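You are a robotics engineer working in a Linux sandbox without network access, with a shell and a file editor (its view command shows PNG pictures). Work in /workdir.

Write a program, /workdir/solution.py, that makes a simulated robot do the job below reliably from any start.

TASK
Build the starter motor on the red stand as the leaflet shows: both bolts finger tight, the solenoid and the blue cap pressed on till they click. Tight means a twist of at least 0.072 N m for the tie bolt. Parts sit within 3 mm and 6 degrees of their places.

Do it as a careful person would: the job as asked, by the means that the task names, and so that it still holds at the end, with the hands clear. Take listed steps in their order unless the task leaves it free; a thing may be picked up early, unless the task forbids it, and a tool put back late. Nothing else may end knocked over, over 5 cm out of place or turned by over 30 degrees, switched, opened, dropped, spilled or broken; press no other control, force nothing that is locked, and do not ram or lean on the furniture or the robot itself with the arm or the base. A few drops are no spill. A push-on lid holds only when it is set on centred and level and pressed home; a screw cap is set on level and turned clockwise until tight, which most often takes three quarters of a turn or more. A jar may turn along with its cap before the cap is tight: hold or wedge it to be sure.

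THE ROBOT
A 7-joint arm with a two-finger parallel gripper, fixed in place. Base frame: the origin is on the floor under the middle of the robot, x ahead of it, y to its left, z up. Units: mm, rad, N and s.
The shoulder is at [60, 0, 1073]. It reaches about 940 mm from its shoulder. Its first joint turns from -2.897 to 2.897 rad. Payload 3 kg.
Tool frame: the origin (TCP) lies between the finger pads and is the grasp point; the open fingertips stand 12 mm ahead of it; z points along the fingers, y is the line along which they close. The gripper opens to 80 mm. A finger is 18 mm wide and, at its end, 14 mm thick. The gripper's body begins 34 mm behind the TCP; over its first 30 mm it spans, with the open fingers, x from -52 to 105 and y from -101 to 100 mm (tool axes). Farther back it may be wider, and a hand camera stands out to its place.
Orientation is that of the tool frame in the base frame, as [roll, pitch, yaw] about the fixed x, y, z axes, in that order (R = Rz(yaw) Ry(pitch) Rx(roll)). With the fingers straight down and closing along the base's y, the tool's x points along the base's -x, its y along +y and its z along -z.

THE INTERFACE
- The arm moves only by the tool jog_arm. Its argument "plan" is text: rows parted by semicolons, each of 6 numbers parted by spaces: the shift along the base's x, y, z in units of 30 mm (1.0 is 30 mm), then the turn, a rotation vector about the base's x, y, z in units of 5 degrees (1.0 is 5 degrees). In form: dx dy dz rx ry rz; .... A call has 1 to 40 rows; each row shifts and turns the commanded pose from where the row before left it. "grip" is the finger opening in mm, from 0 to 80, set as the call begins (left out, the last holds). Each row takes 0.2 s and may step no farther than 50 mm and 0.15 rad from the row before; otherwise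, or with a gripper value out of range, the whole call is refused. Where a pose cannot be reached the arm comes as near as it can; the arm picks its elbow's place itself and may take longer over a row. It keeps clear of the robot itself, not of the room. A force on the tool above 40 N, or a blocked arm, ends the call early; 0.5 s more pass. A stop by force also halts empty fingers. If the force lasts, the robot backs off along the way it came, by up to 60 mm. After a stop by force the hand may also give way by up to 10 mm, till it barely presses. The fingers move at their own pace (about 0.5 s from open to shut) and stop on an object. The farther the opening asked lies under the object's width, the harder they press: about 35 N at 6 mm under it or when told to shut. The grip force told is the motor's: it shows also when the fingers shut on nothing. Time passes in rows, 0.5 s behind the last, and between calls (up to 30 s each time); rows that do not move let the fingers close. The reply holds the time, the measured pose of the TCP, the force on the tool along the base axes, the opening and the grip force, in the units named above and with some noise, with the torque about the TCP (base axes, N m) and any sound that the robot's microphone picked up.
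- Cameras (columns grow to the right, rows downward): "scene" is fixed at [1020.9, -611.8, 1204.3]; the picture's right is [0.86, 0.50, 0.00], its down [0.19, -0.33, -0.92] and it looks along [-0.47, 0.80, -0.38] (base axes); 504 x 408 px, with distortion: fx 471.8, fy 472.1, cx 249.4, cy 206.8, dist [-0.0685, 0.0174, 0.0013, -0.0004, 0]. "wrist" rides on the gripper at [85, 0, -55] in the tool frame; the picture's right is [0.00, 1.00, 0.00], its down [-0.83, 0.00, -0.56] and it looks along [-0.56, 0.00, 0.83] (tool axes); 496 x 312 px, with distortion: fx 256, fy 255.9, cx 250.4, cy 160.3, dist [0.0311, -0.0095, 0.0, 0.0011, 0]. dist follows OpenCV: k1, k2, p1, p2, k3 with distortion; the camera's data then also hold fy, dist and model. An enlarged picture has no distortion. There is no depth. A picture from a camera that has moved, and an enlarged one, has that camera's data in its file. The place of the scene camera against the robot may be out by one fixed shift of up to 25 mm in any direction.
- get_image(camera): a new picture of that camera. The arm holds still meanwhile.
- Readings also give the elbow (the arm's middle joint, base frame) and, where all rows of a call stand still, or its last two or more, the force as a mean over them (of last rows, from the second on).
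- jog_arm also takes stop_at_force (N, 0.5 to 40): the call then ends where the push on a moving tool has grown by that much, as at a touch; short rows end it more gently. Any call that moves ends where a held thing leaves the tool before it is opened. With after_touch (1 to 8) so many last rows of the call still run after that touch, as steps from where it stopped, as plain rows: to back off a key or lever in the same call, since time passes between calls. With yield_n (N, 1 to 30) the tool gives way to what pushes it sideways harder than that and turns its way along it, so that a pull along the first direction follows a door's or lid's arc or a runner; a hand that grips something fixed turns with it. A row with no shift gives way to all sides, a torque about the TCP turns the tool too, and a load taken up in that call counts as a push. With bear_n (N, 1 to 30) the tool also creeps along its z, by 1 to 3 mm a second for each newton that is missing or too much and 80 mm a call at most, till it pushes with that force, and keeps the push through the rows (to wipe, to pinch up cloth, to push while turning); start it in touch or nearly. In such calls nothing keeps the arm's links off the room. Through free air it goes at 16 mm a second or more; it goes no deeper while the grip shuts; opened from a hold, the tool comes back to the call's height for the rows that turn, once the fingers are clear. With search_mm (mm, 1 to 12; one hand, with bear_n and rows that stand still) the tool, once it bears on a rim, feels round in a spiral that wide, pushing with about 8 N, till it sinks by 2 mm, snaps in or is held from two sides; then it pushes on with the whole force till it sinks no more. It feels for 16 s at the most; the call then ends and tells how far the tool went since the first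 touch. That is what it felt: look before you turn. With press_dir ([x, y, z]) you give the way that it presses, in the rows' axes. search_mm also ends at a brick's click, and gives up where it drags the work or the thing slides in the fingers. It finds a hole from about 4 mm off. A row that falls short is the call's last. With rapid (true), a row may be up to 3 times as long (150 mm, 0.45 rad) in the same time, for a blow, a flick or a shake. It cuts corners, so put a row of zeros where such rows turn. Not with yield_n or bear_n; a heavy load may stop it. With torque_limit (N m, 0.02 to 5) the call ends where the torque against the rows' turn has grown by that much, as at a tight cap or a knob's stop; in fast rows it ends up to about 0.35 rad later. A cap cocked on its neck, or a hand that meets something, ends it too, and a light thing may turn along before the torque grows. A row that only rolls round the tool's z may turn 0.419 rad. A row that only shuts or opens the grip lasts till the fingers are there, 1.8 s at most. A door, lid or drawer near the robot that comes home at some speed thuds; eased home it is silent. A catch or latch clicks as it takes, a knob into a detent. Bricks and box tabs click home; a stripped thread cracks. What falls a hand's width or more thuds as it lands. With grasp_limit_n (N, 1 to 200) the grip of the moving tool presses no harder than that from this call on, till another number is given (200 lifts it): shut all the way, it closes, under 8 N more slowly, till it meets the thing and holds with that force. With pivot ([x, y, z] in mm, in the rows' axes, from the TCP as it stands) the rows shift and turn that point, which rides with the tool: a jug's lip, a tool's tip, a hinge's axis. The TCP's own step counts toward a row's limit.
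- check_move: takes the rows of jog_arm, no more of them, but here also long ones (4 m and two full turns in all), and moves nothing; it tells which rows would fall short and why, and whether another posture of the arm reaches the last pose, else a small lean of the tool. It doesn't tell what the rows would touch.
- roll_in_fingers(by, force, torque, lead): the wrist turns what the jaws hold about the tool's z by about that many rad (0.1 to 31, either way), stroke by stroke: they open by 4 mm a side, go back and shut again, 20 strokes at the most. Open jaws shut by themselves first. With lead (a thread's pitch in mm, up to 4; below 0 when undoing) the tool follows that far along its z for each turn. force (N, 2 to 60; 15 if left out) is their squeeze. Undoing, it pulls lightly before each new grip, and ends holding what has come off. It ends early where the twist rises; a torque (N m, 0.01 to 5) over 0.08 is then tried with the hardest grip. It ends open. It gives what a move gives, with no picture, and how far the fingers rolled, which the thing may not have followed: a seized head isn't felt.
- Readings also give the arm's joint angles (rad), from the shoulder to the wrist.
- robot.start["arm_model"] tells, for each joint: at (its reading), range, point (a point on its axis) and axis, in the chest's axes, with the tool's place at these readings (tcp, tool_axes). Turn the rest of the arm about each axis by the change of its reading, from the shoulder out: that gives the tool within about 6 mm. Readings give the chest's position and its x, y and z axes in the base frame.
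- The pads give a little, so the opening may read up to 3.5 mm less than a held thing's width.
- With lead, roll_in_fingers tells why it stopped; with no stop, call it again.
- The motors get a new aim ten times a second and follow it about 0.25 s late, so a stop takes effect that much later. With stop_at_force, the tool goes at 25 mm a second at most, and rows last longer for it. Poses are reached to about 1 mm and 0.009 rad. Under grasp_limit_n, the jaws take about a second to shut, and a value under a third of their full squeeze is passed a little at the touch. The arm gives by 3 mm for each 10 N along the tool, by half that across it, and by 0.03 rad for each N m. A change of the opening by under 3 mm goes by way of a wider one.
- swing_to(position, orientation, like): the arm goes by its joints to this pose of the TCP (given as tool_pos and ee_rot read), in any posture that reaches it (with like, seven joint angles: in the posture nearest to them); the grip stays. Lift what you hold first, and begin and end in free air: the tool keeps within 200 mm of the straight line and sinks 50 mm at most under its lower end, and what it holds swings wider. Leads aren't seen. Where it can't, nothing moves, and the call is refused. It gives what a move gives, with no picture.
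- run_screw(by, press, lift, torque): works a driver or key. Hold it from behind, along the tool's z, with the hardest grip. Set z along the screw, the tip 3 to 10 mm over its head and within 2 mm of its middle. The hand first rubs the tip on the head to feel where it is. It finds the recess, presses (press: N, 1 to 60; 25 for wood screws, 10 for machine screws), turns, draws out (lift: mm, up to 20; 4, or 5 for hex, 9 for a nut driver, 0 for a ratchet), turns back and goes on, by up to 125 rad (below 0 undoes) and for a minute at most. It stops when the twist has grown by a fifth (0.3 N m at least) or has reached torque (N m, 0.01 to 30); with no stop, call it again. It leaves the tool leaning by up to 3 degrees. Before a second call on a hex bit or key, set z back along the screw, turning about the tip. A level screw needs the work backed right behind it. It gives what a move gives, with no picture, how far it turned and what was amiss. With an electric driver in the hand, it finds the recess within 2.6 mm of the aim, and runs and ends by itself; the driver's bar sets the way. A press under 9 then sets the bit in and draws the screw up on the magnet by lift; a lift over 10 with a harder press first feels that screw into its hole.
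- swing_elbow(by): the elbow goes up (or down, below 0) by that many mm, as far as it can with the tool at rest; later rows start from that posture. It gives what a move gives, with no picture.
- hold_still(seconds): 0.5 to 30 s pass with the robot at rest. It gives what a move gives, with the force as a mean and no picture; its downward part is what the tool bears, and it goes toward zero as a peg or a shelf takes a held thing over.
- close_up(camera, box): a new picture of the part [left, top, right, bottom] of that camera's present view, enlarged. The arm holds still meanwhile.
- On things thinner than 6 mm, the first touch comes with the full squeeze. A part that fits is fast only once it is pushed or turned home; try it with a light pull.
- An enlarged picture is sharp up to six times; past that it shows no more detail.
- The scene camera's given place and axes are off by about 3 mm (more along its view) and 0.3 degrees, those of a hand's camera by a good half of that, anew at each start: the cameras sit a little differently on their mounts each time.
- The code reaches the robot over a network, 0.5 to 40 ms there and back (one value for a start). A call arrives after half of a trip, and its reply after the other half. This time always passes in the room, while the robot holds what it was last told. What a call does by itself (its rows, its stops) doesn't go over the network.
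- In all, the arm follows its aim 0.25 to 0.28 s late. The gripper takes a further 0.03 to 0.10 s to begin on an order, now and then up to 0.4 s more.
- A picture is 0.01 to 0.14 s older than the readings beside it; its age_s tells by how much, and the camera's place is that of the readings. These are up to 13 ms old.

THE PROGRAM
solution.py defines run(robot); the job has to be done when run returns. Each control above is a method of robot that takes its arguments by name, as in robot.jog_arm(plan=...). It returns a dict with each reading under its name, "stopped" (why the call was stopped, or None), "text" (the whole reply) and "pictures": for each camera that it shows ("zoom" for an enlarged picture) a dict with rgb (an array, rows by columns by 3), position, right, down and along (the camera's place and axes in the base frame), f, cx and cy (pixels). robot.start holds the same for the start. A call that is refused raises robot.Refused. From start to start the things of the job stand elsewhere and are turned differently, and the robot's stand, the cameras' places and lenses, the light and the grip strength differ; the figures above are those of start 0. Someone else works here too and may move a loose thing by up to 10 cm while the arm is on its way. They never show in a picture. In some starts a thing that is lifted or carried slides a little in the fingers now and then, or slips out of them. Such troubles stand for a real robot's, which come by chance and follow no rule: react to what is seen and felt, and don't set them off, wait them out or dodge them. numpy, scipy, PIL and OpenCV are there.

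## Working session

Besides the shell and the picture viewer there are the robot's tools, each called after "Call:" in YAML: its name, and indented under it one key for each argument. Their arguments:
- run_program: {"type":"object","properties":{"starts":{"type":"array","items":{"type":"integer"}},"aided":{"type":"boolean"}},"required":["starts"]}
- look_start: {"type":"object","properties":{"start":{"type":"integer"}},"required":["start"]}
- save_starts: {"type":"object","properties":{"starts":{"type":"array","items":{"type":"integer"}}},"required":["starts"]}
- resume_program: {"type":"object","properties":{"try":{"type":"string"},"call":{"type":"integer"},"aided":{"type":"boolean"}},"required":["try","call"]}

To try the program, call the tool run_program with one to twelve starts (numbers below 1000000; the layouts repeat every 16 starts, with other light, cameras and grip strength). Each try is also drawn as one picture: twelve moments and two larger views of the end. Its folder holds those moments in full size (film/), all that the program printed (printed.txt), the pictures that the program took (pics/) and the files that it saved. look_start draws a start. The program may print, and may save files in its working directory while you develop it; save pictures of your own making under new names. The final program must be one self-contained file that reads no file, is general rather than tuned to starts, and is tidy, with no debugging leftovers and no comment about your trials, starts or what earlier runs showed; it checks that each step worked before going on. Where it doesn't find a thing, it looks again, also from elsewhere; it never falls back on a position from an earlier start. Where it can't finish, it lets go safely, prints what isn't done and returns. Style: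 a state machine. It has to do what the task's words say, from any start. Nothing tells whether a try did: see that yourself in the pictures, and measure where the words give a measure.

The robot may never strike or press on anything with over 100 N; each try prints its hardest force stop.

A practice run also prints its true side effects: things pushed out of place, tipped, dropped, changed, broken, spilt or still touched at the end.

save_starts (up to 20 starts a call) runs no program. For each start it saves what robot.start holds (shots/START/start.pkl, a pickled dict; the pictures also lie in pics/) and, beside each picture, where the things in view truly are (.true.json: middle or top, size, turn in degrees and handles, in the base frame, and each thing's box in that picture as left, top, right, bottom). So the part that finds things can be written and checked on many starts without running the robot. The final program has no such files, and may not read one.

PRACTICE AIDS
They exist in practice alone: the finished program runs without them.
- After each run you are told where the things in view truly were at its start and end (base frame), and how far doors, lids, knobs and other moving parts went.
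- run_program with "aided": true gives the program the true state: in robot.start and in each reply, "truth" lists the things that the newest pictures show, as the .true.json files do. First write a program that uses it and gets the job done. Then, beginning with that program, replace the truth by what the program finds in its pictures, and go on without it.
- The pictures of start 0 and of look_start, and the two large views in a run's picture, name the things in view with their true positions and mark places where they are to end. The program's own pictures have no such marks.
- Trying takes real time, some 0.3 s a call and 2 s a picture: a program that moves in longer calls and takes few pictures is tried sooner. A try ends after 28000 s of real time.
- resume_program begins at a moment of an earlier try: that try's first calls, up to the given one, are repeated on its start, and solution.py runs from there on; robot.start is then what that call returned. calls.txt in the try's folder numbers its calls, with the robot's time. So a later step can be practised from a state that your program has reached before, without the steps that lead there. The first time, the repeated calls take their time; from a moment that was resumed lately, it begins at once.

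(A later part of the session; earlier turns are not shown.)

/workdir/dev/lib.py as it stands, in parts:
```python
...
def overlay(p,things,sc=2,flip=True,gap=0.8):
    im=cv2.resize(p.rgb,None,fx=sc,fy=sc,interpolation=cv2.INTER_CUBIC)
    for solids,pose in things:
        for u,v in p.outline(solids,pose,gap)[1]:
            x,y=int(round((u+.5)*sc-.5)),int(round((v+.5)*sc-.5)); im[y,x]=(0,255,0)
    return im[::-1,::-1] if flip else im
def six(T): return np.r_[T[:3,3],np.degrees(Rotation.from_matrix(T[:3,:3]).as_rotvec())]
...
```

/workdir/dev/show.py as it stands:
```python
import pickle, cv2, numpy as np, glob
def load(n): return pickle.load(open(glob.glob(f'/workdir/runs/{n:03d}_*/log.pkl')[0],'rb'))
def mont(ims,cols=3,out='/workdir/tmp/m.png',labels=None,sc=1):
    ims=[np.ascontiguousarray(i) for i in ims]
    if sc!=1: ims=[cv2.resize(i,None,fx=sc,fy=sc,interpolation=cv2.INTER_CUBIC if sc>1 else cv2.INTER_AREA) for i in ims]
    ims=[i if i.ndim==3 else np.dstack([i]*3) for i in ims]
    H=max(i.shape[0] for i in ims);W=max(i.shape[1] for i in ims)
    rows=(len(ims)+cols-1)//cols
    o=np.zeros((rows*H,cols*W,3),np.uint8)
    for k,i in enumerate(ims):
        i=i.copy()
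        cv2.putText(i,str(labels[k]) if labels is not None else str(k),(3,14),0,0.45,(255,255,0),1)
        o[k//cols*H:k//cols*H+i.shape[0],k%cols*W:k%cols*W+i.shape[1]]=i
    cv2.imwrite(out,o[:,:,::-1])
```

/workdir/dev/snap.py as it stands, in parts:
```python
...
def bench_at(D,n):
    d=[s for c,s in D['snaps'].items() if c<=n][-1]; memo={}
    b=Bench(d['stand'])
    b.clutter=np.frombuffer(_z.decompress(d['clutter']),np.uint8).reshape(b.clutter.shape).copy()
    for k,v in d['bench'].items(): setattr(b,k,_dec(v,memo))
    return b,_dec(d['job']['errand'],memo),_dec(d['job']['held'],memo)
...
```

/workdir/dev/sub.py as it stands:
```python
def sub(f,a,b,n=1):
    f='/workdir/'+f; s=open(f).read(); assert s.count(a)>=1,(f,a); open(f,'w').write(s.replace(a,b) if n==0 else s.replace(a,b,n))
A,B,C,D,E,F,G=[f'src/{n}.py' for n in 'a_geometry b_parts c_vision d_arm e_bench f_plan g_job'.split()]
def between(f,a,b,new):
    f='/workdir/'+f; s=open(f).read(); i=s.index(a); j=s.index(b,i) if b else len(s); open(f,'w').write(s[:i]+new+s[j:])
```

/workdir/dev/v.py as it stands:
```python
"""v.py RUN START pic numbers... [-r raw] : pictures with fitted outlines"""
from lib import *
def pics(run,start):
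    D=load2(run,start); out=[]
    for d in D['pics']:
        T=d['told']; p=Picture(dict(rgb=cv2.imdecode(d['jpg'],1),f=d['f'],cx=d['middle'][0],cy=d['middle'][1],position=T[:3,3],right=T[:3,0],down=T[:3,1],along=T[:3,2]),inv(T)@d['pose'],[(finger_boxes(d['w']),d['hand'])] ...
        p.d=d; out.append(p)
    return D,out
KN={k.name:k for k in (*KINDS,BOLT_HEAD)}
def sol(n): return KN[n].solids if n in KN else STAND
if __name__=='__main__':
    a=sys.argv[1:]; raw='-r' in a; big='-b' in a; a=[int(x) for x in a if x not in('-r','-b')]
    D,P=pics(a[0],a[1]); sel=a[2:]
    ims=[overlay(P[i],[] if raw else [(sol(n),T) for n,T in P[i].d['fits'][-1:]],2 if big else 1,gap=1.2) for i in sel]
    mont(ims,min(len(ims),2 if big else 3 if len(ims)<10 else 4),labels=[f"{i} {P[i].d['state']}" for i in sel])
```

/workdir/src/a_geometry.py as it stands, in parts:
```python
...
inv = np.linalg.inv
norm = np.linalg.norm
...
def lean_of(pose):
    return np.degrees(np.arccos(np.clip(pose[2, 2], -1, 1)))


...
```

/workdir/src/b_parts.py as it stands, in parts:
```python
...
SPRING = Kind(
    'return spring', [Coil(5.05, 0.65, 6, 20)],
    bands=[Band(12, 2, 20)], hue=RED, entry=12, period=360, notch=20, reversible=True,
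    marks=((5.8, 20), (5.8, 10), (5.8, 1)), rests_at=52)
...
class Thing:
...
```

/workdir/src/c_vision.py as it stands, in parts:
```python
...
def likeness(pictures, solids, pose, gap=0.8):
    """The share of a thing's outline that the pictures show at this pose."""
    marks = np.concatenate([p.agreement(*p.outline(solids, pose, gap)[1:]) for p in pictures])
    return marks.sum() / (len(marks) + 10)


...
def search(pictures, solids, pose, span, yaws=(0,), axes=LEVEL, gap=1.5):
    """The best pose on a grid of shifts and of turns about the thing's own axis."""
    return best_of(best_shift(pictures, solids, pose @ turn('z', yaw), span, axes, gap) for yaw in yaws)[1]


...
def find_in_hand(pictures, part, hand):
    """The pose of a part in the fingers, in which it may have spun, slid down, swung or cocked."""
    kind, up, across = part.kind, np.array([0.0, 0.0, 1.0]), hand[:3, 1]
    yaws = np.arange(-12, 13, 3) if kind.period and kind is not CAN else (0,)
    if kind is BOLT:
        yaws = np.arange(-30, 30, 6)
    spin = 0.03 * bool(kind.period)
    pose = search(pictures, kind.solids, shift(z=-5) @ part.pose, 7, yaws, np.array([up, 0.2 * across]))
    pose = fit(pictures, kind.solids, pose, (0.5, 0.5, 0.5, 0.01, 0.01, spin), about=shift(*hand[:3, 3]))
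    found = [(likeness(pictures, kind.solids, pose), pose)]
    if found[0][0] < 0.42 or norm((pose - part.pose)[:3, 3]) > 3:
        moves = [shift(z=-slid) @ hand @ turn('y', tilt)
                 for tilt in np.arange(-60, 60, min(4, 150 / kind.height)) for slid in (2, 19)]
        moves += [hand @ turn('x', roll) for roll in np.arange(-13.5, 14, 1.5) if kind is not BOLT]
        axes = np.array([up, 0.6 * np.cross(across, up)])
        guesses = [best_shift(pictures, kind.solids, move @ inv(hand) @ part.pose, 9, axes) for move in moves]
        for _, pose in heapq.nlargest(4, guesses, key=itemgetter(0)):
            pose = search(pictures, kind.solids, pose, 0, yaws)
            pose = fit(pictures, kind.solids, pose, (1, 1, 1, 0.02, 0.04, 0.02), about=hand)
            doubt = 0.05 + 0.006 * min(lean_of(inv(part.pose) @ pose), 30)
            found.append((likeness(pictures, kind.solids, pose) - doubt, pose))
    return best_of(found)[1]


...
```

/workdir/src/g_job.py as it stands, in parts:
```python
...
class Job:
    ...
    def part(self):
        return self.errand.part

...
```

```bash
cd /workdir/dev; cat lib.py; cat t_log.py; cat s.sh w.sh
```

```text
import glob,sys,time
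from show import *
for f in sorted(glob.glob('/workdir/src/[a-y]_*.py')): exec(compile(open(f).read(),f,'exec'))
np.set_printoptions(suppress=True,linewidth=200,precision=2)
def overlay(p,things,sc=2,flip=True,gap=0.8):
    im=cv2.resize(p.rgb,None,fx=sc,fy=sc,interpolation=cv2.INTER_CUBIC)
    for solids,pose in things:
        for u,v in p.outline(solids,pose,gap)[1]:
            x,y=int(round((u+.5)*sc-.5)),int(round((v+.5)*sc-.5)); im[y,x]=(0,255,0)
    return im[::-1,::-1] if flip else im
def six(T): return np.r_[T[:3,3],np.degrees(Rotation.from_matrix(T[:3,:3]).as_rotvec())]
def refine_shape(P,solids,poses,reach=0.6,skip=(),tie=True):
    """returns new solids with each lathe vertex refitted"""
    if not isinstance(poses,list): poses=[poses]*len(P)
    O=[p.outline(solids,T,0.5) for p,T in zip(P,poses)]
    M=[]
    for p,T,(pts,px,n) in zip(P,poses,O):
        if len(pts)<5: continue
        sc=p.scale_at(apply(T,pts)).mean(); re=max(reach*sc,1.2)
        off,w=p.nearest_edges(px,n,re); w=w/(1+(off/(0.7*re))**2)**2
        J=np.stack([((p.project(apply(T,pts+e*0.01))-px)*n).sum(1)/0.01 for e in np.eye(3)],1)
        M.append(np.c_[pts,J,off,w,p.agreement(px,n)])
    M=np.vstack(M); out=[]; info=[]
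    for si,s in enumerate(solids):
        if si in skip: out.append(s); continue
        if isinstance(s,Prism):
            txt=''
            for nn,o in zip(s.normals,s.offsets):
                m=(abs(M[:,:2]@nn-o)<1e-3)&(abs(s.distance(M[:,:3]))<1e-3)&(abs(M[:,2]-s.top)<1e-3)
                A=np.c_[M[m,3:5]@nn,M[m,5]];w=M[m,7]
                d=np.linalg.solve(A.T@(A*w[:,None])+np.eye(2)*20,A.T@(w*M[m,6])); txt+=f' n{nn} {o+d[0]:.2f} z{s.top+d[1]:.2f} ({M[m,8].mean() if m.any() else 0:.1f})'
            info.append(txt); out.append(s); continue
        rel=M[:,:2]-s.at; r=norm(rel,axis=1); Jr=(M[:,3:5]*rel).sum(1)/np.maximum(r,1e-6)
        n=len(s.section); A=np.eye(2*n+2)*30; b=np.zeros(2*n+2); q=[]
        for i,(ri,zi) in enumerate(s.section):
            j=(i+1)%n; rj,zj=s.section[j]
            m=(abs(r-ri)<1e-3)&(abs(M[:,2]-zi)<1e-3); q.append((M[m,8].mean() if m.any() else 0,m.sum()))
            if ri==rj: m|=(abs(r-ri)<1e-3)&(M[:,2]>min(zi,zj)+1e-3)&(M[:,2]<max(zi,zj)-1e-3)
            B=np.zeros((m.sum(),2*n+2)); B[:,2*i]=Jr[m]; B[:,2*i+1]=M[m,5]
            if s.at.any(): B[:,-2:]=M[m,3:5]
            A+=B.T@(B*M[m,7:8]); b+=B.T@(M[m,7]*M[m,6])
            for k in (0,1):
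                if s.section[i,k]==s.section[j,k]:
                    v=np.zeros(2*n+2); v[2*i+k]=1; v[2*j+k]=-1; A+=1e10*np.outer(v,v)
        d=np.linalg.solve(A,b); sec=np.round(s.section+d[:-2].reshape(-1,2)+1e-4,2); sec[s.section[:,0]==0,0]=0
        for i in range(n):
            for k in (0,1):
                if s.section[i,k]==s.section[i-1,k]: sec[i,k]=sec[i-1,k]
        out.append(Lathe(*sec,at=np.round(s.at+d[-2:],2)))
        info.append(' '.join(f'({a:g},{b_:g})'+(f'[{qq[0]:.1f}]' if qq[1] else '') for (a,b_),qq in zip(sec,q))+f' at {out[-1].at}')
    return out,info
def section_map(P,T,rmax,z0,z1,at=(0,0),res=0.1,solids=None):
    r=np.arange(0,rmax,res); z=np.arange(z1,z0,-res); acc=0
    for p in P:
        for a in np.radians(np.arange(0,360,6)):
            X=np.stack(np.broadcast_arrays(at[0]+r*np.cos(a),at[1]+r*np.sin(a),z[:,None]),-1)
            px=p.project(apply(T,X)); t=p.project(apply(T,X+0.1*np.array([-np.sin(a),np.cos(a),0])))-px
            t/=norm(t,axis=2)[...,None]; e=sample(p.edge_field,px)
            acc=acc-(e[...,0]*(t[...,0]**2-t[...,1]**2)+e[...,1]*2*t[...,0]*t[...,1])
    return (np.clip(acc/acc.max(),0,1)**2*255).astype(np.uint8)
def load2(n,s): return pickle.load(open(f'/workdir/runs/{n:03d}_start{s}/log.pkl','rb'))
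def mosaic(P,S,z=0,res=2.0,x=(-620,720),y=(-340,400)):
    X=apply(S,np.stack(np.broadcast_arrays(np.arange(*x,res)[None],np.arange(y[1],y[0],-res)[:,None],z),-1))
    out=np.zeros(X.shape,np.uint8); best=np.full(X.shape[:2],1e9)
    for p in P:
        px=p.project(X); d=norm((px-[248,156])/[248,156],axis=2)+1e10*~p.holds(px)
        m=d<best; best[m]=d[m]; out[m]=sample(cv2.GaussianBlur(p.rgb,(0,0),0.5*res),px)[m]
    return out


# ======== development tail: logging, snapshots, resuming
import pickle as _pk, time as _t, traceback as _tb, base64 as _b64, zlib as _z, re as _re
RESUME = None
STOP_AT = None
def _six(T): return ' '.join(f'{v:.2f}' for v in np.r_[T[:3,3],np.degrees(Rotation.from_matrix(T[:3,:3]).as_euler('xyz'))])
class _Log:
    n=0; pic=0; state=''; job=None; f=None; snaps={}; pics=[]; truth=None
def _say(*a):
    print(*a,file=_Log.f,flush=True)
class _Proxy:
    def __init__(s,r): s._r=r; s.start=r.start; s.Refused=r.Refused
    def __getattr__(s,name):
        fn=getattr(s._r,name)
        def call(**k):
            _Log.n+=1
            r=fn(**k)
            if r.get('truth'): _Log.truth=r['truth']
            if 'tool_pos' in r and name not in('get_image',) and (_Log.state not in('survey','calibrate','find_stand','scan') or r['stopped']):
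                kk={a:b for a,b in k.items() if a!='plan'}
                extra=[l for l in r['text'].split('\n') if not _re.match(r'(time_s|tool_pos|ee_rot|ft_force|wrist_torque|gripper_width|grip_force|joint angles|joints allow|mean force|elbow|chest|$)',l)]
                _say(f"    #{_Log.n} {name} {k.get('plan','').count(';')+1} {kk} t={r['time_s']} p={r['tool_pos']} F={r['ft_force']} w={r['gripper_width']} g={r['grip_force']}",' | '.join(extra).replace('the force on the tool changed by as much as was asked; the commanded pose now lies on the row\'s line, as far along as the tool got','TOUCH').replace('the commanded pose is now the measured one','RESET')[:600])
            return r
        return call
_like=likeness
def likeness(pictures,solids,pose,gap=0.8):
    v=_like(pictures,solids,pose,gap); j=_Log.job
    if _Log.state not in('survey','find_stand') and gap<1.4:
        for p in pictures:
            if not hasattr(p,'num'):
                p.num=len(_Log.pics); _Log.pics.append(dict(jpg=cv2.imencode('.png',p.rgb)[1],f=p.f,middle=p.middle,pose=p.pose,told=p.told,hand=p.screens[0][1] if p.screens else None,w=getattr(p,'w',80),state=_Log.state,n=_Log.n,fits=[]))
            _Log.pics[p.num]['fits'].append((next((k.name for k in (*KINDS,BOLT_HEAD) if k.solids is solids),'stand'),pose))
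        if _Log.state not in('examine','run_down'): _say(f'  see {[p.num for p in pictures]} {v:.2f} stand[{_six(inv(j.bench.stand)@pose)}]', f'grip[{_six(inv(j.arm.pose)@pose@j.errand.grip)}]' if j.held is not None else '')
    return v
_ll=least_likeness
def least_likeness(pictures,solids,pose):
    likeness(pictures,solids,pose); return _ll(pictures,solids,pose)
_lk=likeliest
def likeliest(things):
    things=list(things); t=_lk(things); j=_Log.job
    _say(f'  best {len(_Log.pics)-1} {t.score:.2f} stand[{_six(inv(j.bench.stand)@t.pose)}] lean {lean_of(t.pose):.0f} of',' '.join(f'{x.score:.2f}/{lean_of(x.pose):.0f}' for x in sorted(things,key=lambda x:-x.score)[1:6])); return t
_shoot=HandCamera.shoot
def _sh(s,*a,**k):
    p=_shoot(s,*a,**k); p.w=s.arm.opening; return p
HandCamera.shoot=_sh
def _pack(p): return dict(jpg=cv2.imencode('.jpg',p.rgb,[1,90])[1].tobytes(),f=p.f,middle=p.middle,pose=p.pose,told=p.told,hand=p.screens[0][1])
def _unpack(d):
    T=d['told']; return Picture(dict(rgb=cv2.imdecode(np.frombuffer(d['jpg'],np.uint8),1),f=d['f'],cx=d['middle'][0],cy=d['middle'][1],position=T[:3,3],right=T[:3,0],down=T[:3,1],along=T[:3,2]),inv(T)@d['pose'],[(finger_boxes(80),d['hand'])])
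_fs=Bench.find_changes; _Log.scans=[]
def _fs2(s,ps,es,k):
    for p,e in zip(ps,es): _Log.scans.append((_Log.n,_pack(p),[id(o.picture) for o in _Log.job.outlooks].index(id(e)),k.name))
    return _fs(s,ps,es,k)
Bench.find_changes=_fs2
_ft=find_tip
def find_tip(pictures,held):
    r=_ft(pictures,held)
    _Log.tips.append((_Log.n,[dict(rgb=p.rgb,f=p.f,middle=p.middle,pose=p.pose) for p in pictures],held,r)); _say(f'  tip moved {(r-held)[:3,3].round(2)}'); return r
_Log.tips=[]
_note=Arm.note
def _nt(s,reply,*a,**k):
    aim=s.aim; r=_note(s,reply,*a,**k)
    if aim is not None: _Log.errs.append((_Log.n,_Log.state,bool(r),aim,s.pose,s.aim,reply.get('elbow'),reply.get('joint angles')))
    return r
Arm.note=_nt; _Log.errs=[]
_again=Job.again
def _ag(s,state,why,most):
    if 'too often' not in why: _say('  AGAIN',why)
    return _again(s,state,why,most)
Job.again=_ag
def _enc(o):
    if isinstance(o,Kind): return ('K',o.name)
    if isinstance(o,Thing): return ('T',id(o),{k:_enc(v) for k,v in vars(o).items()})
    if isinstance(o,Errand): return ('G',{k:_enc(v) for k,v in vars(o).items()})
    if isinstance(o,Band): return ('B',dict(vars(o)))
    if isinstance(o,Prism): return ('P',o.corners,o.foot,o.top)
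    if isinstance(o,list): return [_enc(x) for x in o]
    return o.copy() if isinstance(o,np.ndarray) else o
def _dec(o,memo):
    if isinstance(o,list): return [_dec(x,memo) for x in o]
    if isinstance(o,tuple) and isinstance(o[0],str):
        if o[0]=='K': return next(k for k in KINDS if k.name==o[1])
        if o[0]=='T': return memo.setdefault(o[1],Thing(**{k:_dec(v,memo) for k,v in o[2].items() if k!='eye'}))
        if o[0]=='G': return Errand(**{k:_dec(v,memo) for k,v in o[1].items()})
        if o[0]=='B': return Band(**o[1])
        if o[0]=='P': return Prism(*o[1:])
    return o
def _snap(j):
    b=j.bench
    return dict(state=_Log.state,steps=len(j.steps),aim=j.arm.aim,mount=j.camera.mount,stand=b.stand,
        bench={k:_enc(v) for k,v in vars(b).items() if k not in('chart','stand','clutter')},clutter=_z.compress(b.clutter.tobytes()),job={k:_enc(getattr(j,k)) for k in('errand','held','source')})
def _wrap(name):
    fn=getattr(Job,name)
    def state(s):
        _Log.state=name
        if s.bench and name!='scan': _Log.snaps[_Log.n]=_snap(s)
        _say(f'{name.upper()} {s.step.kind.name if s.steps else ""} call={_Log.n} cpu={_t.process_time():.0f} real={_t.time()-_Log.t0:.0f}')
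        if STOP_AT and STOP_AT==(name,len(s.steps)): return None
        e=s.errand
        if name=='approach': _say(f'  {e.part.kind.name} cost {e.cost:.1f} tilt {180-lean_of(e.grip):.0f} lean {180-lean_of(e.part.pose@e.grip):.0f}>{180-lean_of(e.place@e.grip):.0f} partlean {lean_of(e.part.pose):.0f}>{lean_of(e.place):.0f} w{e.band.width} z{e.grip[2,3]:.0f} open {e.opening} skew {lean_of(e.skew):.0f},{e.skew[1,3]:.0f} {"" if e.final else "PARK"}')
        if name=='rake': _say(f'  STROKE {e.part.kind.name} cost {e.cost:.1f} drags {e.drags} lean {180-lean_of(e.part.pose@e.grip):.0f} by {(inv(s.bench.stand)@(e.place-e.part.pose))[:2,3].round()}')
        r=fn(s)
        if name=='scan' and s.leads: _say('  leads',[(round(float(t.score),2),apply(inv(s.bench.stand),t.middle).round().astype(int).tolist(),round(lean_of(t.pose))) for t in sorted(s.leads,key=lambda t:-t.score)[:5]])
        if name=='survey': _say('  found',len(s.bench.loose),[(t.kind.name[:9],round(float(t.score),2)) for t in s.bench.loose if 0<t.score<0.5])
        return r
    setattr(Job,name,state)
_names=list(vars(Job)); 
for _n in _names[_names.index('find_stand'):_names.index('let_go')+1]:
    if getattr(Job,_n).__code__.co_argcount==1 and _n not in('holds','clicked'): _wrap(_n)
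def run(robot):
    _Log.f=open('log.txt','w'); _Log.t0=_t.time()
    try:
        if RESUME: _Log.n=RESUME[0]
        j=_Log.job=Job(_Proxy(robot)); first='find_stand'
        if RESUME:
            d=_pk.loads(_z.decompress(_b64.b64decode(RESUME[1]))); memo={}
            j.steps=j.steps[-d['steps']:]; j.arm.aim=d['aim']; j.arm.samples=6; j.camera.mount=d['mount']; j.bench=Bench(d['stand']); first=RESUME[2] or d['state']
            j.bench.clutter=np.frombuffer(_z.decompress(d['clutter']),np.uint8).reshape(j.bench.clutter.shape).copy()
            j.outlooks=[Outlook(h,t,_unpack(p)) for h,t,p in d['outlooks']]
            for k,v in d['bench'].items(): setattr(j.bench,k,_dec(v,memo))
            for k,v in d['job'].items(): setattr(j,k,_dec(v,memo))
        j.run(getattr(j,first))
    except Exception:
        print(_tb.format_exc()[-900:]); _say(_tb.format_exc())
    _say(f'END left={len(_Log.job.steps)} call={_Log.n} cpu={_t.process_time():.0f} real={_t.time()-_Log.t0:.0f}')
    _pk.dump(dict(snaps=_Log.snaps,pics=_Log.pics,errs=_Log.errs,outlooks=[(o.hand,o.target,_pack(o.picture)) for o in _Log.job.outlooks],scans=_Log.scans,tips=_Log.tips),open('log.pkl','wb'))
#!/bin/bash
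# s.sh RUN: the troubles of each start
for d in /workdir/runs/$(printf %03d $1)_start*; do echo "== $(basename $d)"; python3 - $d/log.txt <<'P'
import sys,re
st='';out=[]
for l in open(sys.argv[1]):
    l=l.rstrip()
    if re.match('[A-Z_]+ ',l) and 'call=' in l: st=re.sub(r' cpu.*','',l).replace('call=','@')
    t=None
    if 'AGAIN' in l and 'bolt does not go in' not in l and 'come tight' not in l: t=l.strip()[6:]
    elif 'partlean' in l and not re.search(r'partlean [0-7]>0 .*skew \S+ ?$',l) or 'STROKE' in l: t=l.strip()
    elif re.search('leant|left the tool|thud|crack|search_mm|RESET|blocked|fell short',l): t=re.sub(r'jog_arm|\{[^}]*\}| t=\S+| g=\S+|F=\[.*?\]','',l).strip().replace('the tool went since the first touch','went').replace('it sank and bears again, or is held from two sides','SANK')[:170]
    elif l.startswith('END') or 'Error' in l: t=l
    if t:
        if out and out[-1][1]==t: out[-1][2]+=1
        else: out.append([st,t,1])
for s,t,n in out: print(' ',s if not t.startswith('END') else '',':',t,f'x{n}' if n>1 else '')
P
done
#!/bin/bash
# w.sh RUN START FROM TO [all]: the log between two calls
python3 - "$@" <<'P'
import sys,re
run,st,a,b=map(int,sys.argv[1:5]); n=0; full=len(sys.argv)>5
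for l in open(f'/workdir/runs/{run:03d}_start{st}/log.txt'):
    l=l.rstrip(); m=re.search(r'call=(\d+)|#(\d+)',l)
    if m: n=int(m[1] or m[2])
    if not a<=n<=b: continue
    if l.strip().startswith('#') and not full and not re.search('stopped|search|leant|heard|roll_in',l): continue
    if 'call=' in l and not full and not re.match('LOCATE|INSPECT|LOSE|SCAN|CHECK|TIGHT|RUN',l): continue
    l=re.sub(r' cpu=.*| t=\S+| g=\S+|jog_arm |stops so far[^|]*\|?|\{\} ','',l).replace('the tool went since the first touch','went').replace('it sank and bears again, or is held from two sides','SANK').replace('stopped in row','row')
    l=re.sub(r'\{[^}]*search[^}]*\}','SEARCH',l); l=re.sub(r"\{'stop_at_force': (\d+)\}",r'F\1',l); l=re.sub(r'(-?\d+\.\d)\d(?=[ \]])(?! stand)(?! of)',r'\1',l) if 'see' in l else l
    print(l.strip()[:200])
P
```

View /workdir/tmp/m.png

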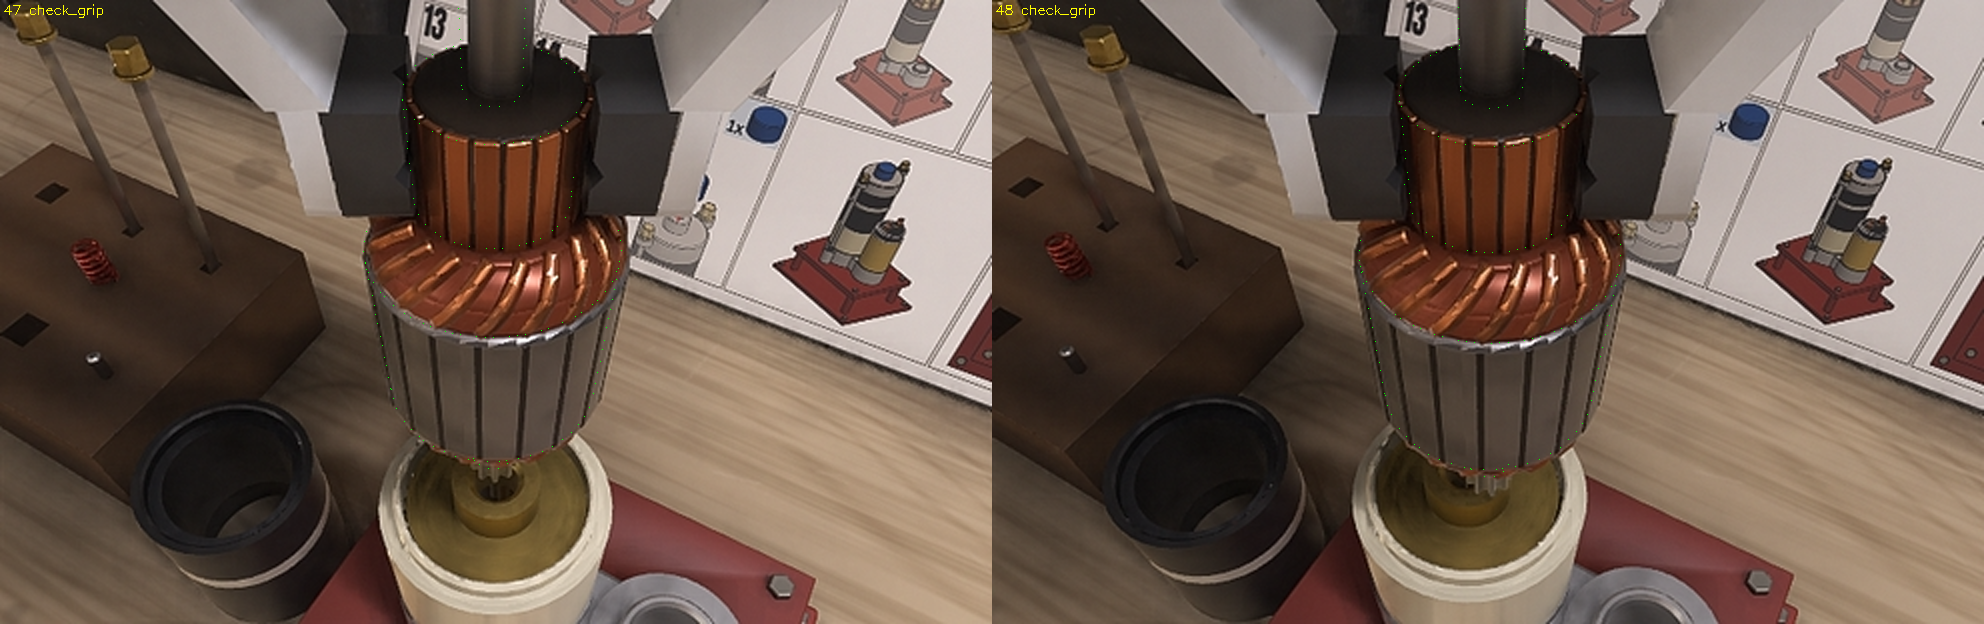

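```bash
cd /workdir/dev; grep -n -A7 'CHECK_GRIP armature' ../runs/037_start127/log.txt ../runs/037_start122/log.txt | cut -c24-200 | grep -v '#' | head -60
```

```text
g.txt:292:CHECK_GRIP armature call=263 cpu=90 real=532
g.txt-293-  see [47] 0.41 stand[0.45 0.27 133.41 -0.14 0.17 -30.09] grip[0.07 -0.90 -1.50 -0.12 -0.19 -0.00]
g.txt-294-  see [47] 0.48 stand[-2.30 3.00 129.65 -0.21 0.17 -30.09] grip[-3.72 0.02 2.25 -0.18 -0.16 -0.00]
g.txt-295-  see [47] 0.49 stand[-2.16 2.91 129.39 -0.42 -0.20 -30.10] grip[-4.25 -0.04 2.51 -0.18 0.27 0.01]
g.txt-296-  see [47] 0.48 stand[-1.75 1.50 128.65 -1.43 -1.43 -30.09] grip[-5.27 -0.09 3.31 -0.43 1.84 0.01]
g.txt-297-  see [47] 0.47 stand[-0.03 4.63 129.66 1.33 -0.55 -30.11] grip[-3.78 -0.10 2.27 1.52 -0.30 0.00]
g.txt-298-  see [47] 0.49 stand[-2.16 2.91 129.39 -0.42 -0.20 -30.10] grip[-4.25 -0.04 2.51 -0.18 0.27 0.01]
g.txt-299-INSERT armature call=264 cpu=93 real=542

g.txt:307:CHECK_GRIP armature call=270 cpu=93 real=582
g.txt-308-  see [48] 0.53 stand[4.97 1.29 128.44 -0.02 -0.15 -30.21] grip[-4.36 -0.99 2.48 -0.20 0.25 0.01]
g.txt-309-  see [48] 0.53 stand[4.97 1.29 128.44 -0.02 -0.15 -30.21] grip[-4.36 -0.99 2.48 -0.20 0.25 0.01]
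g.txt-310-INSERT armature call=271 cpu=94 real=583

g.txt:320:CHECK_GRIP armature call=279 cpu=94 real=621
g.txt-321-  see [49] 0.46 stand[3.86 1.30 128.29 0.15 -0.12 -30.21] grip[-4.30 -1.17 2.55 -0.18 0.31 0.00]
g.txt-322-  see [49] 0.46 stand[3.86 1.30 128.29 0.15 -0.12 -30.21] grip[-4.30 -1.17 2.55 -0.18 0.31 0.00]
g.txt-323-INSERT armature call=280 cpu=94 real=621

g.txt:334:CHECK_GRIP armature call=289 cpu=94 real=664
g.txt-335-  see [50] 0.44 stand[2.68 -0.39 128.18 -0.01 0.21 -30.33] grip[-4.34 -0.84 2.57 -0.20 0.34 0.00]
g.txt-336-  see [50] 0.44 stand[2.68 -0.39 128.18 -0.01 0.21 -30.33] grip[-4.34 -0.84 2.57 -0.20 0.34 0.00]
g.txt-337-INSERT armature call=290 cpu=94 real=665

g.txt:398:CHECK_GRIP armature call=331 cpu=131 real=808
g.txt-399-  see [60] 0.31 stand[0.91 0.57 130.21 -0.24 0.16 134.91] grip[1.14 0.02 0.96 -0.02 -0.13 0.03]
g.txt-400-  see [60] 0.28 stand[-15.11 -2.25 130.20 9.52 -6.84 134.36] grip[0.57 0.15 7.20 0.13 -12.12 -0.24]
g.txt-401-  see [60] 0.27 stand[-17.85 -2.98 132.17 13.05 -8.76 133.93] grip[0.32 0.05 6.42 -0.09 -16.09 0.09]
g.txt-402-  see [60] 0.27 stand[-17.71 -2.91 131.94 12.29 -8.36 134.04] grip[-0.04 0.09 6.86 -0.03 -15.24 0.00]
g.txt-403-  see [60] 0.29 stand[-12.55 -2.02 128.99 7.19 -4.98 134.64] grip[0.86 0.16 7.37 -0.03 -9.15 -0.03]
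g.txt-404-  see [60] 0.31 stand[0.91 0.57 130.21 -0.24 0.16 134.91] grip[1.14 0.02 0.96 -0.02 -0.13 0.03]
g.txt-405-INSERT armature call=332 cpu=135 real=812

g.txt:304:CHECK_GRIP armature call=273 cpu=132 real=632
g.txt-305-  see [51] 0.51 stand[1.56 1.16 125.13 0.16 -0.03 -29.88] grip[1.12 -0.61 5.74 0.06 0.11 -0.00]
g.txt-306-  see [51] 0.58 stand[-0.34 2.93 122.72 -0.44 -0.45 -29.90] grip[-2.40 -0.32 8.17 -0.24 0.78 0.02]
g.txt-307-  see [51] 0.59 stand[-0.50 3.33 122.99 -0.11 -0.06 -29.90] grip[-2.04 -0.25 7.89 -0.16 0.27 0.01]
g.txt-308-  see [51] 0.57 stand[-0.80 4.06 122.97 0.22 0.32 -29.89] grip[-2.04 -0.20 7.92 -0.06 -0.22 0.01]
g.txt-309-  see [51] 0.57 stand[0.06 2.30 122.02 -0.86 -1.27 -29.90] grip[-3.09 -0.27 8.90 -0.20 1.70 0.03]
g.txt-310-  see [51] 0.59 stand[-0.50 3.33 122.99 -0.11 -0.06 -29.90] grip[-2.04 -0.25 7.89 -0.16 0.27 0.01]
g.txt-311-INSERT armature call=274 cpu=135 real=641

g.txt:329:CHECK_GRIP armature call=290 cpu=135 real=755
g.txt-330-  see [52] 0.45 stand[-0.17 3.40 131.60 -0.10 0.03 -29.78] grip[-2.01 -0.68 5.89 -0.20 0.31 0.01]
g.txt-331-  see [52] 0.45 stand[-0.17 3.40 131.60 -0.10 0.03 -29.78] grip[-2.01 -0.68 5.89 -0.20 0.31 0.01]
g.txt-332-INSERT armature call=291 cpu=135 real=755

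g.txt:343:CHECK_GRIP armature call=300 cpu=135 real=799
g.txt-344-  see [53] 0.43 stand[1.48 2.80 129.49 -0.09 -0.35 -29.72] grip[-2.11 -0.61 4.49 -0.22 0.35 0.01]
g.txt-345-  see [53] 0.43 stand[1.48 2.80 129.49 -0.09 -0.35 -29.72] grip[-2.11 -0.61 4.49 -0.22 0.35 0.01]
g.txt-346-INSERT armature call=301 cpu=135 real=800

g.txt:357:CHECK_GRIP armature call=310 cpu=135 real=851
g.txt-358-  see [54] 0.42 stand[-2.35 3.36 129.87 -0.18 -0.21 -29.61] grip[-2.19 -0.48 3.81 -0.26 0.38 0.01]
g.txt-359-  see [54] 0.42 stand[-2.35 3.36 129.87 -0.18 -0.21 -29.61] grip[-2.19 -0.48 3.81 -0.26 0.38 0.01]
g.txt-360-INSERT armature call=311 cpu=136 real=852

g.txt:442:CHECK_GRIP armature call=377 cpu=187 real=1064
g.txt-443-  see [68] 0.44 stand[-0.59 0.54 124.32 0.40 0.08 0.04] grip[6.73 0.06 3.66 0.00 -0.09 -0.01]
g.txt-444-  see [68] 0.48 stand[-16.10 -5.73 130.96 -6.16 16.00 -0.83] grip[2.87 0.02 3.18 0.32 -17.28 -0.37]
```

```bash
cd /workdir/dev; cp -r ../src ../tmp/src_v8; grep -n "def bench_at" -A14 *.py | head -30; python3 - <<'E'
from sub import *
sub(C,"""            doubt = 0.05 + 0.006 * min(lean_of(inv(part.pose) @ pose), 30)
""","""            swing, aside = lean_of(inv(part.pose) @ pose), norm((pose @ inv(part.pose) @ hand - hand)[:2, 3])
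            doubt = 0.05 + 0.006 * min(swing, 30) + 0.04 * max(aside - swing / 2, 0)
""")
E
./w.sh 37 124 0 900 | grep -n -B12 -A40 'w=7.0' | cut -c1-190 | head -90
```

```text
snap.py:6:def bench_at(D,n):
snap.py-7-    d=[s for c,s in D['snaps'].items() if c<=n][-1]; memo={}
snap.py-8-    b=Bench(d['stand'])
snap.py-9-    b.clutter=np.frombuffer(_z.decompress(d['clutter']),np.uint8).reshape(b.clutter.shape).copy()
snap.py-10-    for k,v in d['bench'].items(): setattr(b,k,_dec(v,memo))
snap.py-11-    return b,_dec(d['job']['errand'],memo),_dec(d['job']['held'],memo)
snap.py-12-def outlook_pics(D): return [_unpack(p) for h,t,p in D['outlooks']]
snap.py-13-unpack=_unpack
52-see [29] 0.62 stand[13.4 -7.1 117.9 0.3 0.0 -56.7] grip[0.6 -0.0 0.1 -0.2 -0.0 -2.9]
53-#181 20 F8 p=[623.0, -77.6, 862.7] F=[0.0, -0.4, 1.5] w=16.4 row 7: TOUCH
54-#183 12 F8 p=[623.3, -77.6, 853.1] F=[-1.0, -0.2, 0.9] w=16.4 row 11: TOUCH
55-INSPECT planet gear call=186
56-see [30, 31] 0.48 stand[12.3 -6.4 97.6 -0.0 0.0 -56.8]
57-see [30, 31] 0.60 stand[0.0 -0.0 44.0 -0.2 -0.0 2.0]
58-see [30, 31] 0.46 stand[-0.8 14.5 97.4 0.0 -0.0 -56.0]
59-see [30, 31] 0.42 stand[-12.5 -7.4 97.6 0.0 -0.0 -12.7]
60-LOCATE ring gear call=190
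61-see [32] 0.73 stand[17.1 128.6 0.0 -0.0 -0.0 173.8]
62-solenoid can cost 27.1 tilt 0 lean 0>0 partlean 0>0 w44 z49 open 58.0 skew 0,0 PARK
63-see [33] 0.59 stand[17.1 128.7 -0.0 -0.0 -0.0 174.1]
64:#200 28 t=410.6 p=[676.5, 41.2, 825.6] F=[0.5, -0.1, 0.9] w=7.0  row 21: the force on the tool passed its limit at 41 N (the readings are from after the stop); RESET
65-AGAIN the arm met something on its way
66:#202 19 t=416.4 p=[679.5, 38.4, 825.6] F=[-2.4, -1.0, 3.8] w=7.0  row 7: the force on the tool passed its limit at 49 N (the readings are from after the stop); RESET
67-AGAIN the arm met something on its way
68:#204 19 t=421.7 p=[678.8, 38.9, 826.4] F=[-0.5, -0.3, -2.1] w=7.0  row 6: the force on the tool passed its limit at 40 N (the readings are from after the stop); RESET
69-AGAIN the arm met something on its way
70:#205 22 t=424.4 p=[680.1, 36.8, 825.9] F=[-0.7, -0.3, -1.9] w=7.0  row 5: the force on the tool passed its limit at 40 N (the readings are from after the stop); RESET
71-AGAIN the arm met something on its way
```

```bash
cd /workdir/dev; sed -n 1,6p snap.py; cat > h2.py <<'E'
"""h2.py RUNS: in-hand fits where the swing search ran, redone with the present code"""
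from v import *
from snap import bench_at
import re
for run in map(int,sys.argv[1:]):
  for f in sorted(glob.glob(f'/workdir/runs/{run:03d}_start*/log.pkl')):
    st=int(re.search(r'start(\d+)',f)[1])
    try: D,P=pics(run,st)
    except Exception as e: continue
    for i,p in enumerate(P):
        if p.d['state']=='check_grip' and len(p.d['fits'])>3:
            try: b,e,held=bench_at(D,p.d['n']-1)
            except Exception as ex: continue
            if held is None: continue
            hand=p.d['hand']; k=KN[e.part.kind.name]; part=Thing(k,hand@held)
            new=find_in_hand([p],part,hand); old=p.d['fits'][-1][1]
            a,o=six(inv(hand)@new@e.grip),six(inv(hand)@old@e.grip)
            if norm(a[:5]-o[:5])>1 or norm(a[:5])>3: print(run,st,i,k.name,'w',p.d['w'],'new',a.round(1),f'{likeness([p],k.solids,new):.2f}','' if norm(a[:5]-o[:5])<1 else f'OLD {o.round(1)} {likeness([p],k.solids,old):.2f}',flush=True)
E
timeout 550 python3 h2.py 33 34 35 36 37; grep -n '#19[5-9]\|#20[0-9]' ../runs/037_start124/log.txt | cut -c1-220
```

```text
from lib import *
import zlib as _z
_src=open('t_log.py').read()
exec("def _enc"+_src.split("def _enc")[1].split("def _snap")[0])
exec("def _unpack"+_src.split("def _unpack")[1].split("_fs=")[0])
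def bench_at(D,n):
33 100 106 tie bolt w 9.1 new [  0.2   0.7   0.6  -0.1  -0.  -18. ] 0.41 OLD [-5.1  0.1  4.6  0.1 -6.1 -6. ] 0.46
33 103 14 planet carrier w 41.2 new [-0.3 -0.1  1.4  5.8 -0.  -0.1] 0.66 OLD [-4.2  0.2  3.2  0.8 -2.5  2.9] 0.23
33 103 15 planet carrier w 41.2 new [-0.1  0.5  1.1  6.   1.6  0.2] 0.60 OLD [-2.1  1.2 -0.5 -0.3 -8.5 -2.7] 0.27
33 103 68 brush ring w 46.6 new [-1.8  0.2  1.6  4.7 -0.6 -0.2] 0.47 OLD [-0.8 -0.1 -1.6  0.3  5.5 -0.1] 0.31
33 104 56 bearing disc w 45.0 new [ 1.4  0.6  0.1 -0.   0.1 -0. ] 0.31 OLD [-8.3 -0.   7.8 -0.4 -3.1  0.2] 0.34
33 104 102 brush ring w 46.8 new [ 0.6  0.9  1.1  0.   0.3 -0.1] 0.37 OLD [-3.1  0.   4.8  0.2 -8.2 -0.2] 0.32
33 104 140 tie bolt w 9.3 new [-0.6  1.5  0.5 -0.3  0.1 11.9] 0.40 OLD [-4.4 -0.   2.4  1.5  6.1 24. ] 0.25
33 104 164 return spring w 10.1 new [-7.3  1.   8.5  7.7  0.  -9.2] 0.37 OLD [  3.7  -0.3   1.9  -2.3 -13.2   1.9] 0.43
33 107 36 planet gear w 16.8 new [-0.3  0.4  0.1  0.2  0.  -0.2] 0.38 OLD [-2.9  0.1  2.   0.   1.2  0. ] 0.33
33 107 75 brush ring w 47.0 new [-1.1  0.2  1.1 -0.9  0.2 -0.6] 0.53 OLD [-0.9  0.1  1.7 -0.3 -4.6 -0.2] 0.32
33 109 87 rear bracket w 19.7 new [ 0.3 -0.3  4.3  0.8  3.5 -0.4] 0.67 OLD [-0.7 -0.5  0.9 -0.1 -1.9  0. ] 0.25
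33 97 39 bearing disc w 20.9 new [-2.2 -0.8  0.7 -8.5 -0.3 -0.2] 0.76 OLD [-8.2 -1.3  5.7 -0.2  6.1  0.1] 0.23
33 97 46 bearing disc w 45.4 new [-2.8  0.2 -1.9 -3.3 -0.4 -0.8] 0.80 OLD [-10.2  -0.    5.6  -0.2   2.5   0.1] 0.36
33 97 120 solenoid can w 6.1 new [ 3.6  1.5  4.  -0.  -0.3  0. ] 0.07 OLD [ 5.2 -0.1 -1.9 -0.  17.1 -0. ] 0.15
33 97 121 solenoid can w 6.1 new [ 3.2  1.   3.6 -0.  -0.3  0. ] 0.11 OLD [ 4.1  1.7 10.4 -0.2 20.4  0.2] 0.16
33 97 122 solenoid can w 6.1 new [ 2.4  0.3  2.7 -0.  -0.3  0. ] 0.09 OLD [ 6.1  1.  12.6 -0.  22.7  0. ] 0.10
33 97 123 solenoid can w 6.1 new [ 3.   1.3  3.3  0.  -0.4 -0. ] 0.15 OLD [10.2  0.2  6.6 -0.1 22.5  0.1] 0.15
33 97 124 solenoid can w 6.1 new [ 3.   0.8  3.4  0.  -0.3 -0. ] 0.13 OLD [ 3.3  1.3  9.8 -0.  19.  -0. ] 0.15
33 97 125 solenoid can w 6.1 new [ 2.6 -0.   2.9  0.  -0.3 -0. ] 0.08 OLD [ 0.2  0.8  5.5  0.  24.4  0. ] 0.12
33 98 14 planet carrier w 40.7 new [ -2.2   0.1  12.5  -0.8 -21.2   0. ] 0.64 
33 98 87 field yoke w 58.8 new [  2.4   0.3   3.2  -0.2 -19.7   0.1] 0.84 OLD [  0.8  -0.3   4.2   0.1 -20.8  -0. ] 0.70
34 97 0 solenoid can w 5.8 new [ 5.8  0.8  6.7  0.  -0.3 -0. ] 0.03 
35 98 41 field yoke w 59.0 new [ 10.3   0.2   2.5   0.  -54.5  -0. ] 0.72 OLD [ 5.2  1.4  2.4 -0.  -0.1  0. ] 0.13
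36 116 61 field yoke w 59.6 new [ 0.2 -0.5 -0.4  0.1 -8.7 -0.1] 0.80 
37 122 16 pinion drive w 23.1 new [-11.3  -0.2  -1.6  -0.9  40.6  -0.7] 0.77 
37 122 51 armature w 23.5 new [ 1.1 -0.6  5.7  0.1  0.1 -0. ] 0.51 OLD [-2.  -0.2  7.9 -0.2  0.3  0. ] 0.59
37 122 68 armature w 41.8 new [ 6.7  0.1  3.7  0.  -0.1 -0. ] 0.44 
37 123 29 planet gear w 16.7 new [-2.6  0.2  1.6  3.9  0.5 -0.2] 0.63 
37 126 53 armature w 23.4 new [-0.5 -0.   6.1  0.6 -2.   0. ] 0.62 
37 127 47 armature w 23.5 new [ 0.1 -0.9 -1.5 -0.1 -0.2 -0. ] 0.41 OLD [-4.2 -0.   2.5 -0.2  0.3  0. ] 0.49
37 128 60 brush ring w 46.5 new [-0.8  0.1  4.3  0.   0.3 -0. ] 0.60 
191:    #195 jog_arm 4 {} t=395.9 p=[758.2, -82.3, 839.3] F=[1.2, -0.4, -0.7] w=57.7 g=0.1 
192:    #196 jog_arm 4 {} t=397.2 p=[759.4, -82.7, 839.2] F=[0.3, 0.8, 0.6] w=57.7 g=0.0 
193:    #197 jog_arm 4 {} t=398.6 p=[759.5, -81.8, 839.4] F=[0.6, 0.7, -0.2] w=57.7 g=0.0 
194:    #198 jog_arm 20 {'stop_at_force': 5} t=403.1 p=[759.8, -81.2, 788.1] F=[0.1, -0.6, -0.2] w=57.7 g=0.0 
195:    #199 jog_arm 2 {'grip': 0.0} t=404.2 p=[759.9, -81.5, 788.2] F=[-0.8, -0.9, 0.4] w=43.6 g=25.8 
197:    #200 jog_arm 28 {} t=410.6 p=[676.5, 41.2, 825.6] F=[0.5, -0.1, 0.9] w=7.0 g=25.7 stops so far: 1, the hardest at 41 N | stopped in row 21: the force on the tool passed its limit at 41 N (the readings are from af
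200:    #201 jog_arm 9 {} t=413.0 p=[676.7, 40.9, 865.1] F=[0.0, 0.2, -2.8] w=7.0 g=26.2 stops so far: 1, the hardest at 41 N
202:    #202 jog_arm 19 {} t=416.4 p=[679.5, 38.4, 825.6] F=[-2.4, -1.0, 3.8] w=7.0 g=26.2 stops so far: 2, the hardest at 49 N | stopped in row 7: the force on the tool passed its limit at 49 N (the readings are from af
205:    #203 jog_arm 9 {} t=418.8 p=[679.5, 39.6, 864.1] F=[-0.6, 0.6, -4.0] w=7.0 g=26.3 stops so far: 2, the hardest at 49 N
207:    #204 jog_arm 19 {} t=421.7 p=[678.8, 38.9, 826.4] F=[-0.5, -0.3, -2.1] w=7.0 g=26.0 stops so far: 3, the hardest at 49 N | stopped in row 6: the force on the tool passed its limit at 40 N (the readings are from a
212:    #205 jog_arm 22 {} t=424.4 p=[680.1, 36.8, 825.9] F=[-0.7, -0.3, -1.9] w=7.0 g=25.3 stops so far: 4, the hardest at 49 N | stopped in row 5: the force on the tool passed its limit at 40 N (the readings are from a
216:    #206 jog_arm 2 {'grip': 17.0} t=425.6 p=[680.5, 36.6, 825.0] F=[-0.9, 0.9, 0.6] w=16.8 g=0.1 stops so far: 4, the hardest at 49 N
217:    #207 jog_arm 28 {} t=431.7 p=[680.4, 36.8, 1069.7] F=[0.9, -0.2, -1.3] w=16.8 g=0.0 stops so far: 4, the hardest at 49 N
```

```bash
cd /workdir/dev; python3 - <<'E'
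from v import *
from snap import bench_at
D,P=pics(33,104); p=P[164]
b,e,held=bench_at(D,p.d['n']-1); hand=p.d['hand']; part=Thing(SPRING,hand@held)
new=find_in_hand([p],part,hand); old=p.d['fits'][-1][1]
mont([overlay(p,[(SPRING.solids,T)],1,gap=0.4) for T in (hand@held,new,old)],3,labels=['prior','new','old'])
print(six(e.grip),p.d['n'])
E
grep -n -A25 'see \[164\]' ../runs/033_start104/log.txt | cut -c1-200 | head -40
```

```text
[  -0.96   -1.67   23.98 -132.41  -76.45  -48.19] 834
993:  see [164] 0.37 stand[54.94 -0.14 107.76 0.26 0.07 161.79] grip[-7.27 1.05 8.47 7.65 0.66 -9.17]
994:  see [164] 0.41 stand[57.12 0.35 120.32 -16.08 7.76 145.87] grip[4.53 -0.37 2.71 -2.93 -17.85 2.02]
995:  see [164] 0.37 stand[56.95 0.26 101.99 5.57 -1.59 137.71] grip[-14.47 -0.39 10.35 -6.81 6.23 9.20]
996:  see [164] 0.40 stand[57.36 0.54 103.61 1.99 -0.48 137.79] grip[-12.46 -0.37 9.62 -7.44 2.54 9.12]
997:  see [164] 0.43 stand[56.46 -0.11 120.01 -11.66 6.00 146.26] grip[3.69 -0.28 1.93 -2.54 -13.15 2.24]
998-INSERT return spring call=834 cpu=474 real=2788
999-    #835 jog_arm 4 {} t=2407.4 p=[425.0, 466.1, 889.9] F=[-0.1, -0.3, 0.1] w=10.1 g=28.8 
1000-    #836 jog_arm 4 {} t=2408.7 p=[425.6, 465.1, 889.9] F=[-0.2, 0.4, 0.8] w=10.1 g=27.6 
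1001-    #837 jog_arm 19 {'stop_at_force': 8} t=2413.1 p=[426.3, 466.0, 873.7] F=[0.4, -0.4, -0.4] w=10.1 g=28.2 stopped in row 19: TOUCH
1002-RELEASE return spring call=837 cpu=474 real=2795
1003-    #838 jog_arm 2 {'grip': 18.0} t=2414.2 p=[425.3, 465.6, 873.8] F=[0.5, -0.2, 0.3] w=18.5 g=0.1 
1004-    #839 jog_arm 6 {} t=2415.9 p=[425.0, 465.5, 888.4] F=[-0.4, 0.6, 0.1] w=18.5 g=0.1 
1005-INSPECT return spring call=839 cpu=474 real=2796
1006-    #841 jog_arm 9 {} t=2418.4 p=[425.9, 465.3, 962.6] F=[-0.1, 0.2, 0.2] w=18.5 g=0.1 
1007-    #842 jog_arm 19 {'grip': 80.0} t=2422.8 p=[449.0, 464.0, 920.7] F=[-0.6, -0.3, 0.4] w=79.4 g=0.0 
1008-  see [165, 166] 0.68 stand[56.65 -0.37 98.72 0.07 0.02 -179.33] 
1009-TICK_OFF return spring call=843 cpu=475 real=2801
1010-CHOOSE solenoid can call=843 cpu=475 real=2801
1011-LOCATE solenoid can call=843 cpu=476 real=2803
1012-    #844 jog_arm 26 {'grip': 80.0} t=2430.3 p=[694.8, 322.8, 910.3] F=[0.4, 0.4, -0.2] w=79.4 g=0.1 
1013-    #846 swing_elbow 1 {'by': 200} t=2431.5 p=[694.6, 323.0, 910.1] F=[-0.1, 0.9, 0.1] w=79.4 g=0.0 out of reach, approached as far as the arm can: row 1
1014-  see [167] 0.03 stand[343.21 88.65 0.00 0.00 0.00 -54.77] 
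1015-LOSE solenoid can call=846 cpu=477 real=2808
1016-  best 167 99.00 stand[351.97 88.13 0.00 -0.00 -0.00 155.27] lean 0 of 1.50/0
1017-  AGAIN the part was lost
1018-EXAMINE solenoid can call=846 cpu=477 real=2808
1019-  best 167 99.00 stand[351.97 88.13 0.00 -0.00 -0.00 155.27] lean 0 of 1.50/0
1020-    #847 jog_arm 27 {'grip': 80.0} t=2438.2 p=[685.6, 322.7, 943.3] F=[0.1, -1.2, 0.4] w=79.4 g=0.1 
1021-    #849 jog_arm 26 {'grip': 80.0} t=2444.0 p=[698.5, 310.5, 943.2] F=[0.2, 0.3, 0.7] w=79.4 g=0.1 
1022-  best 169 0.55 stand[359.97 87.92 18.80 87.44 -46.54 106.05] lean 88 of 0.38/91 0.32/116 0.00/0 -0.31/84
```

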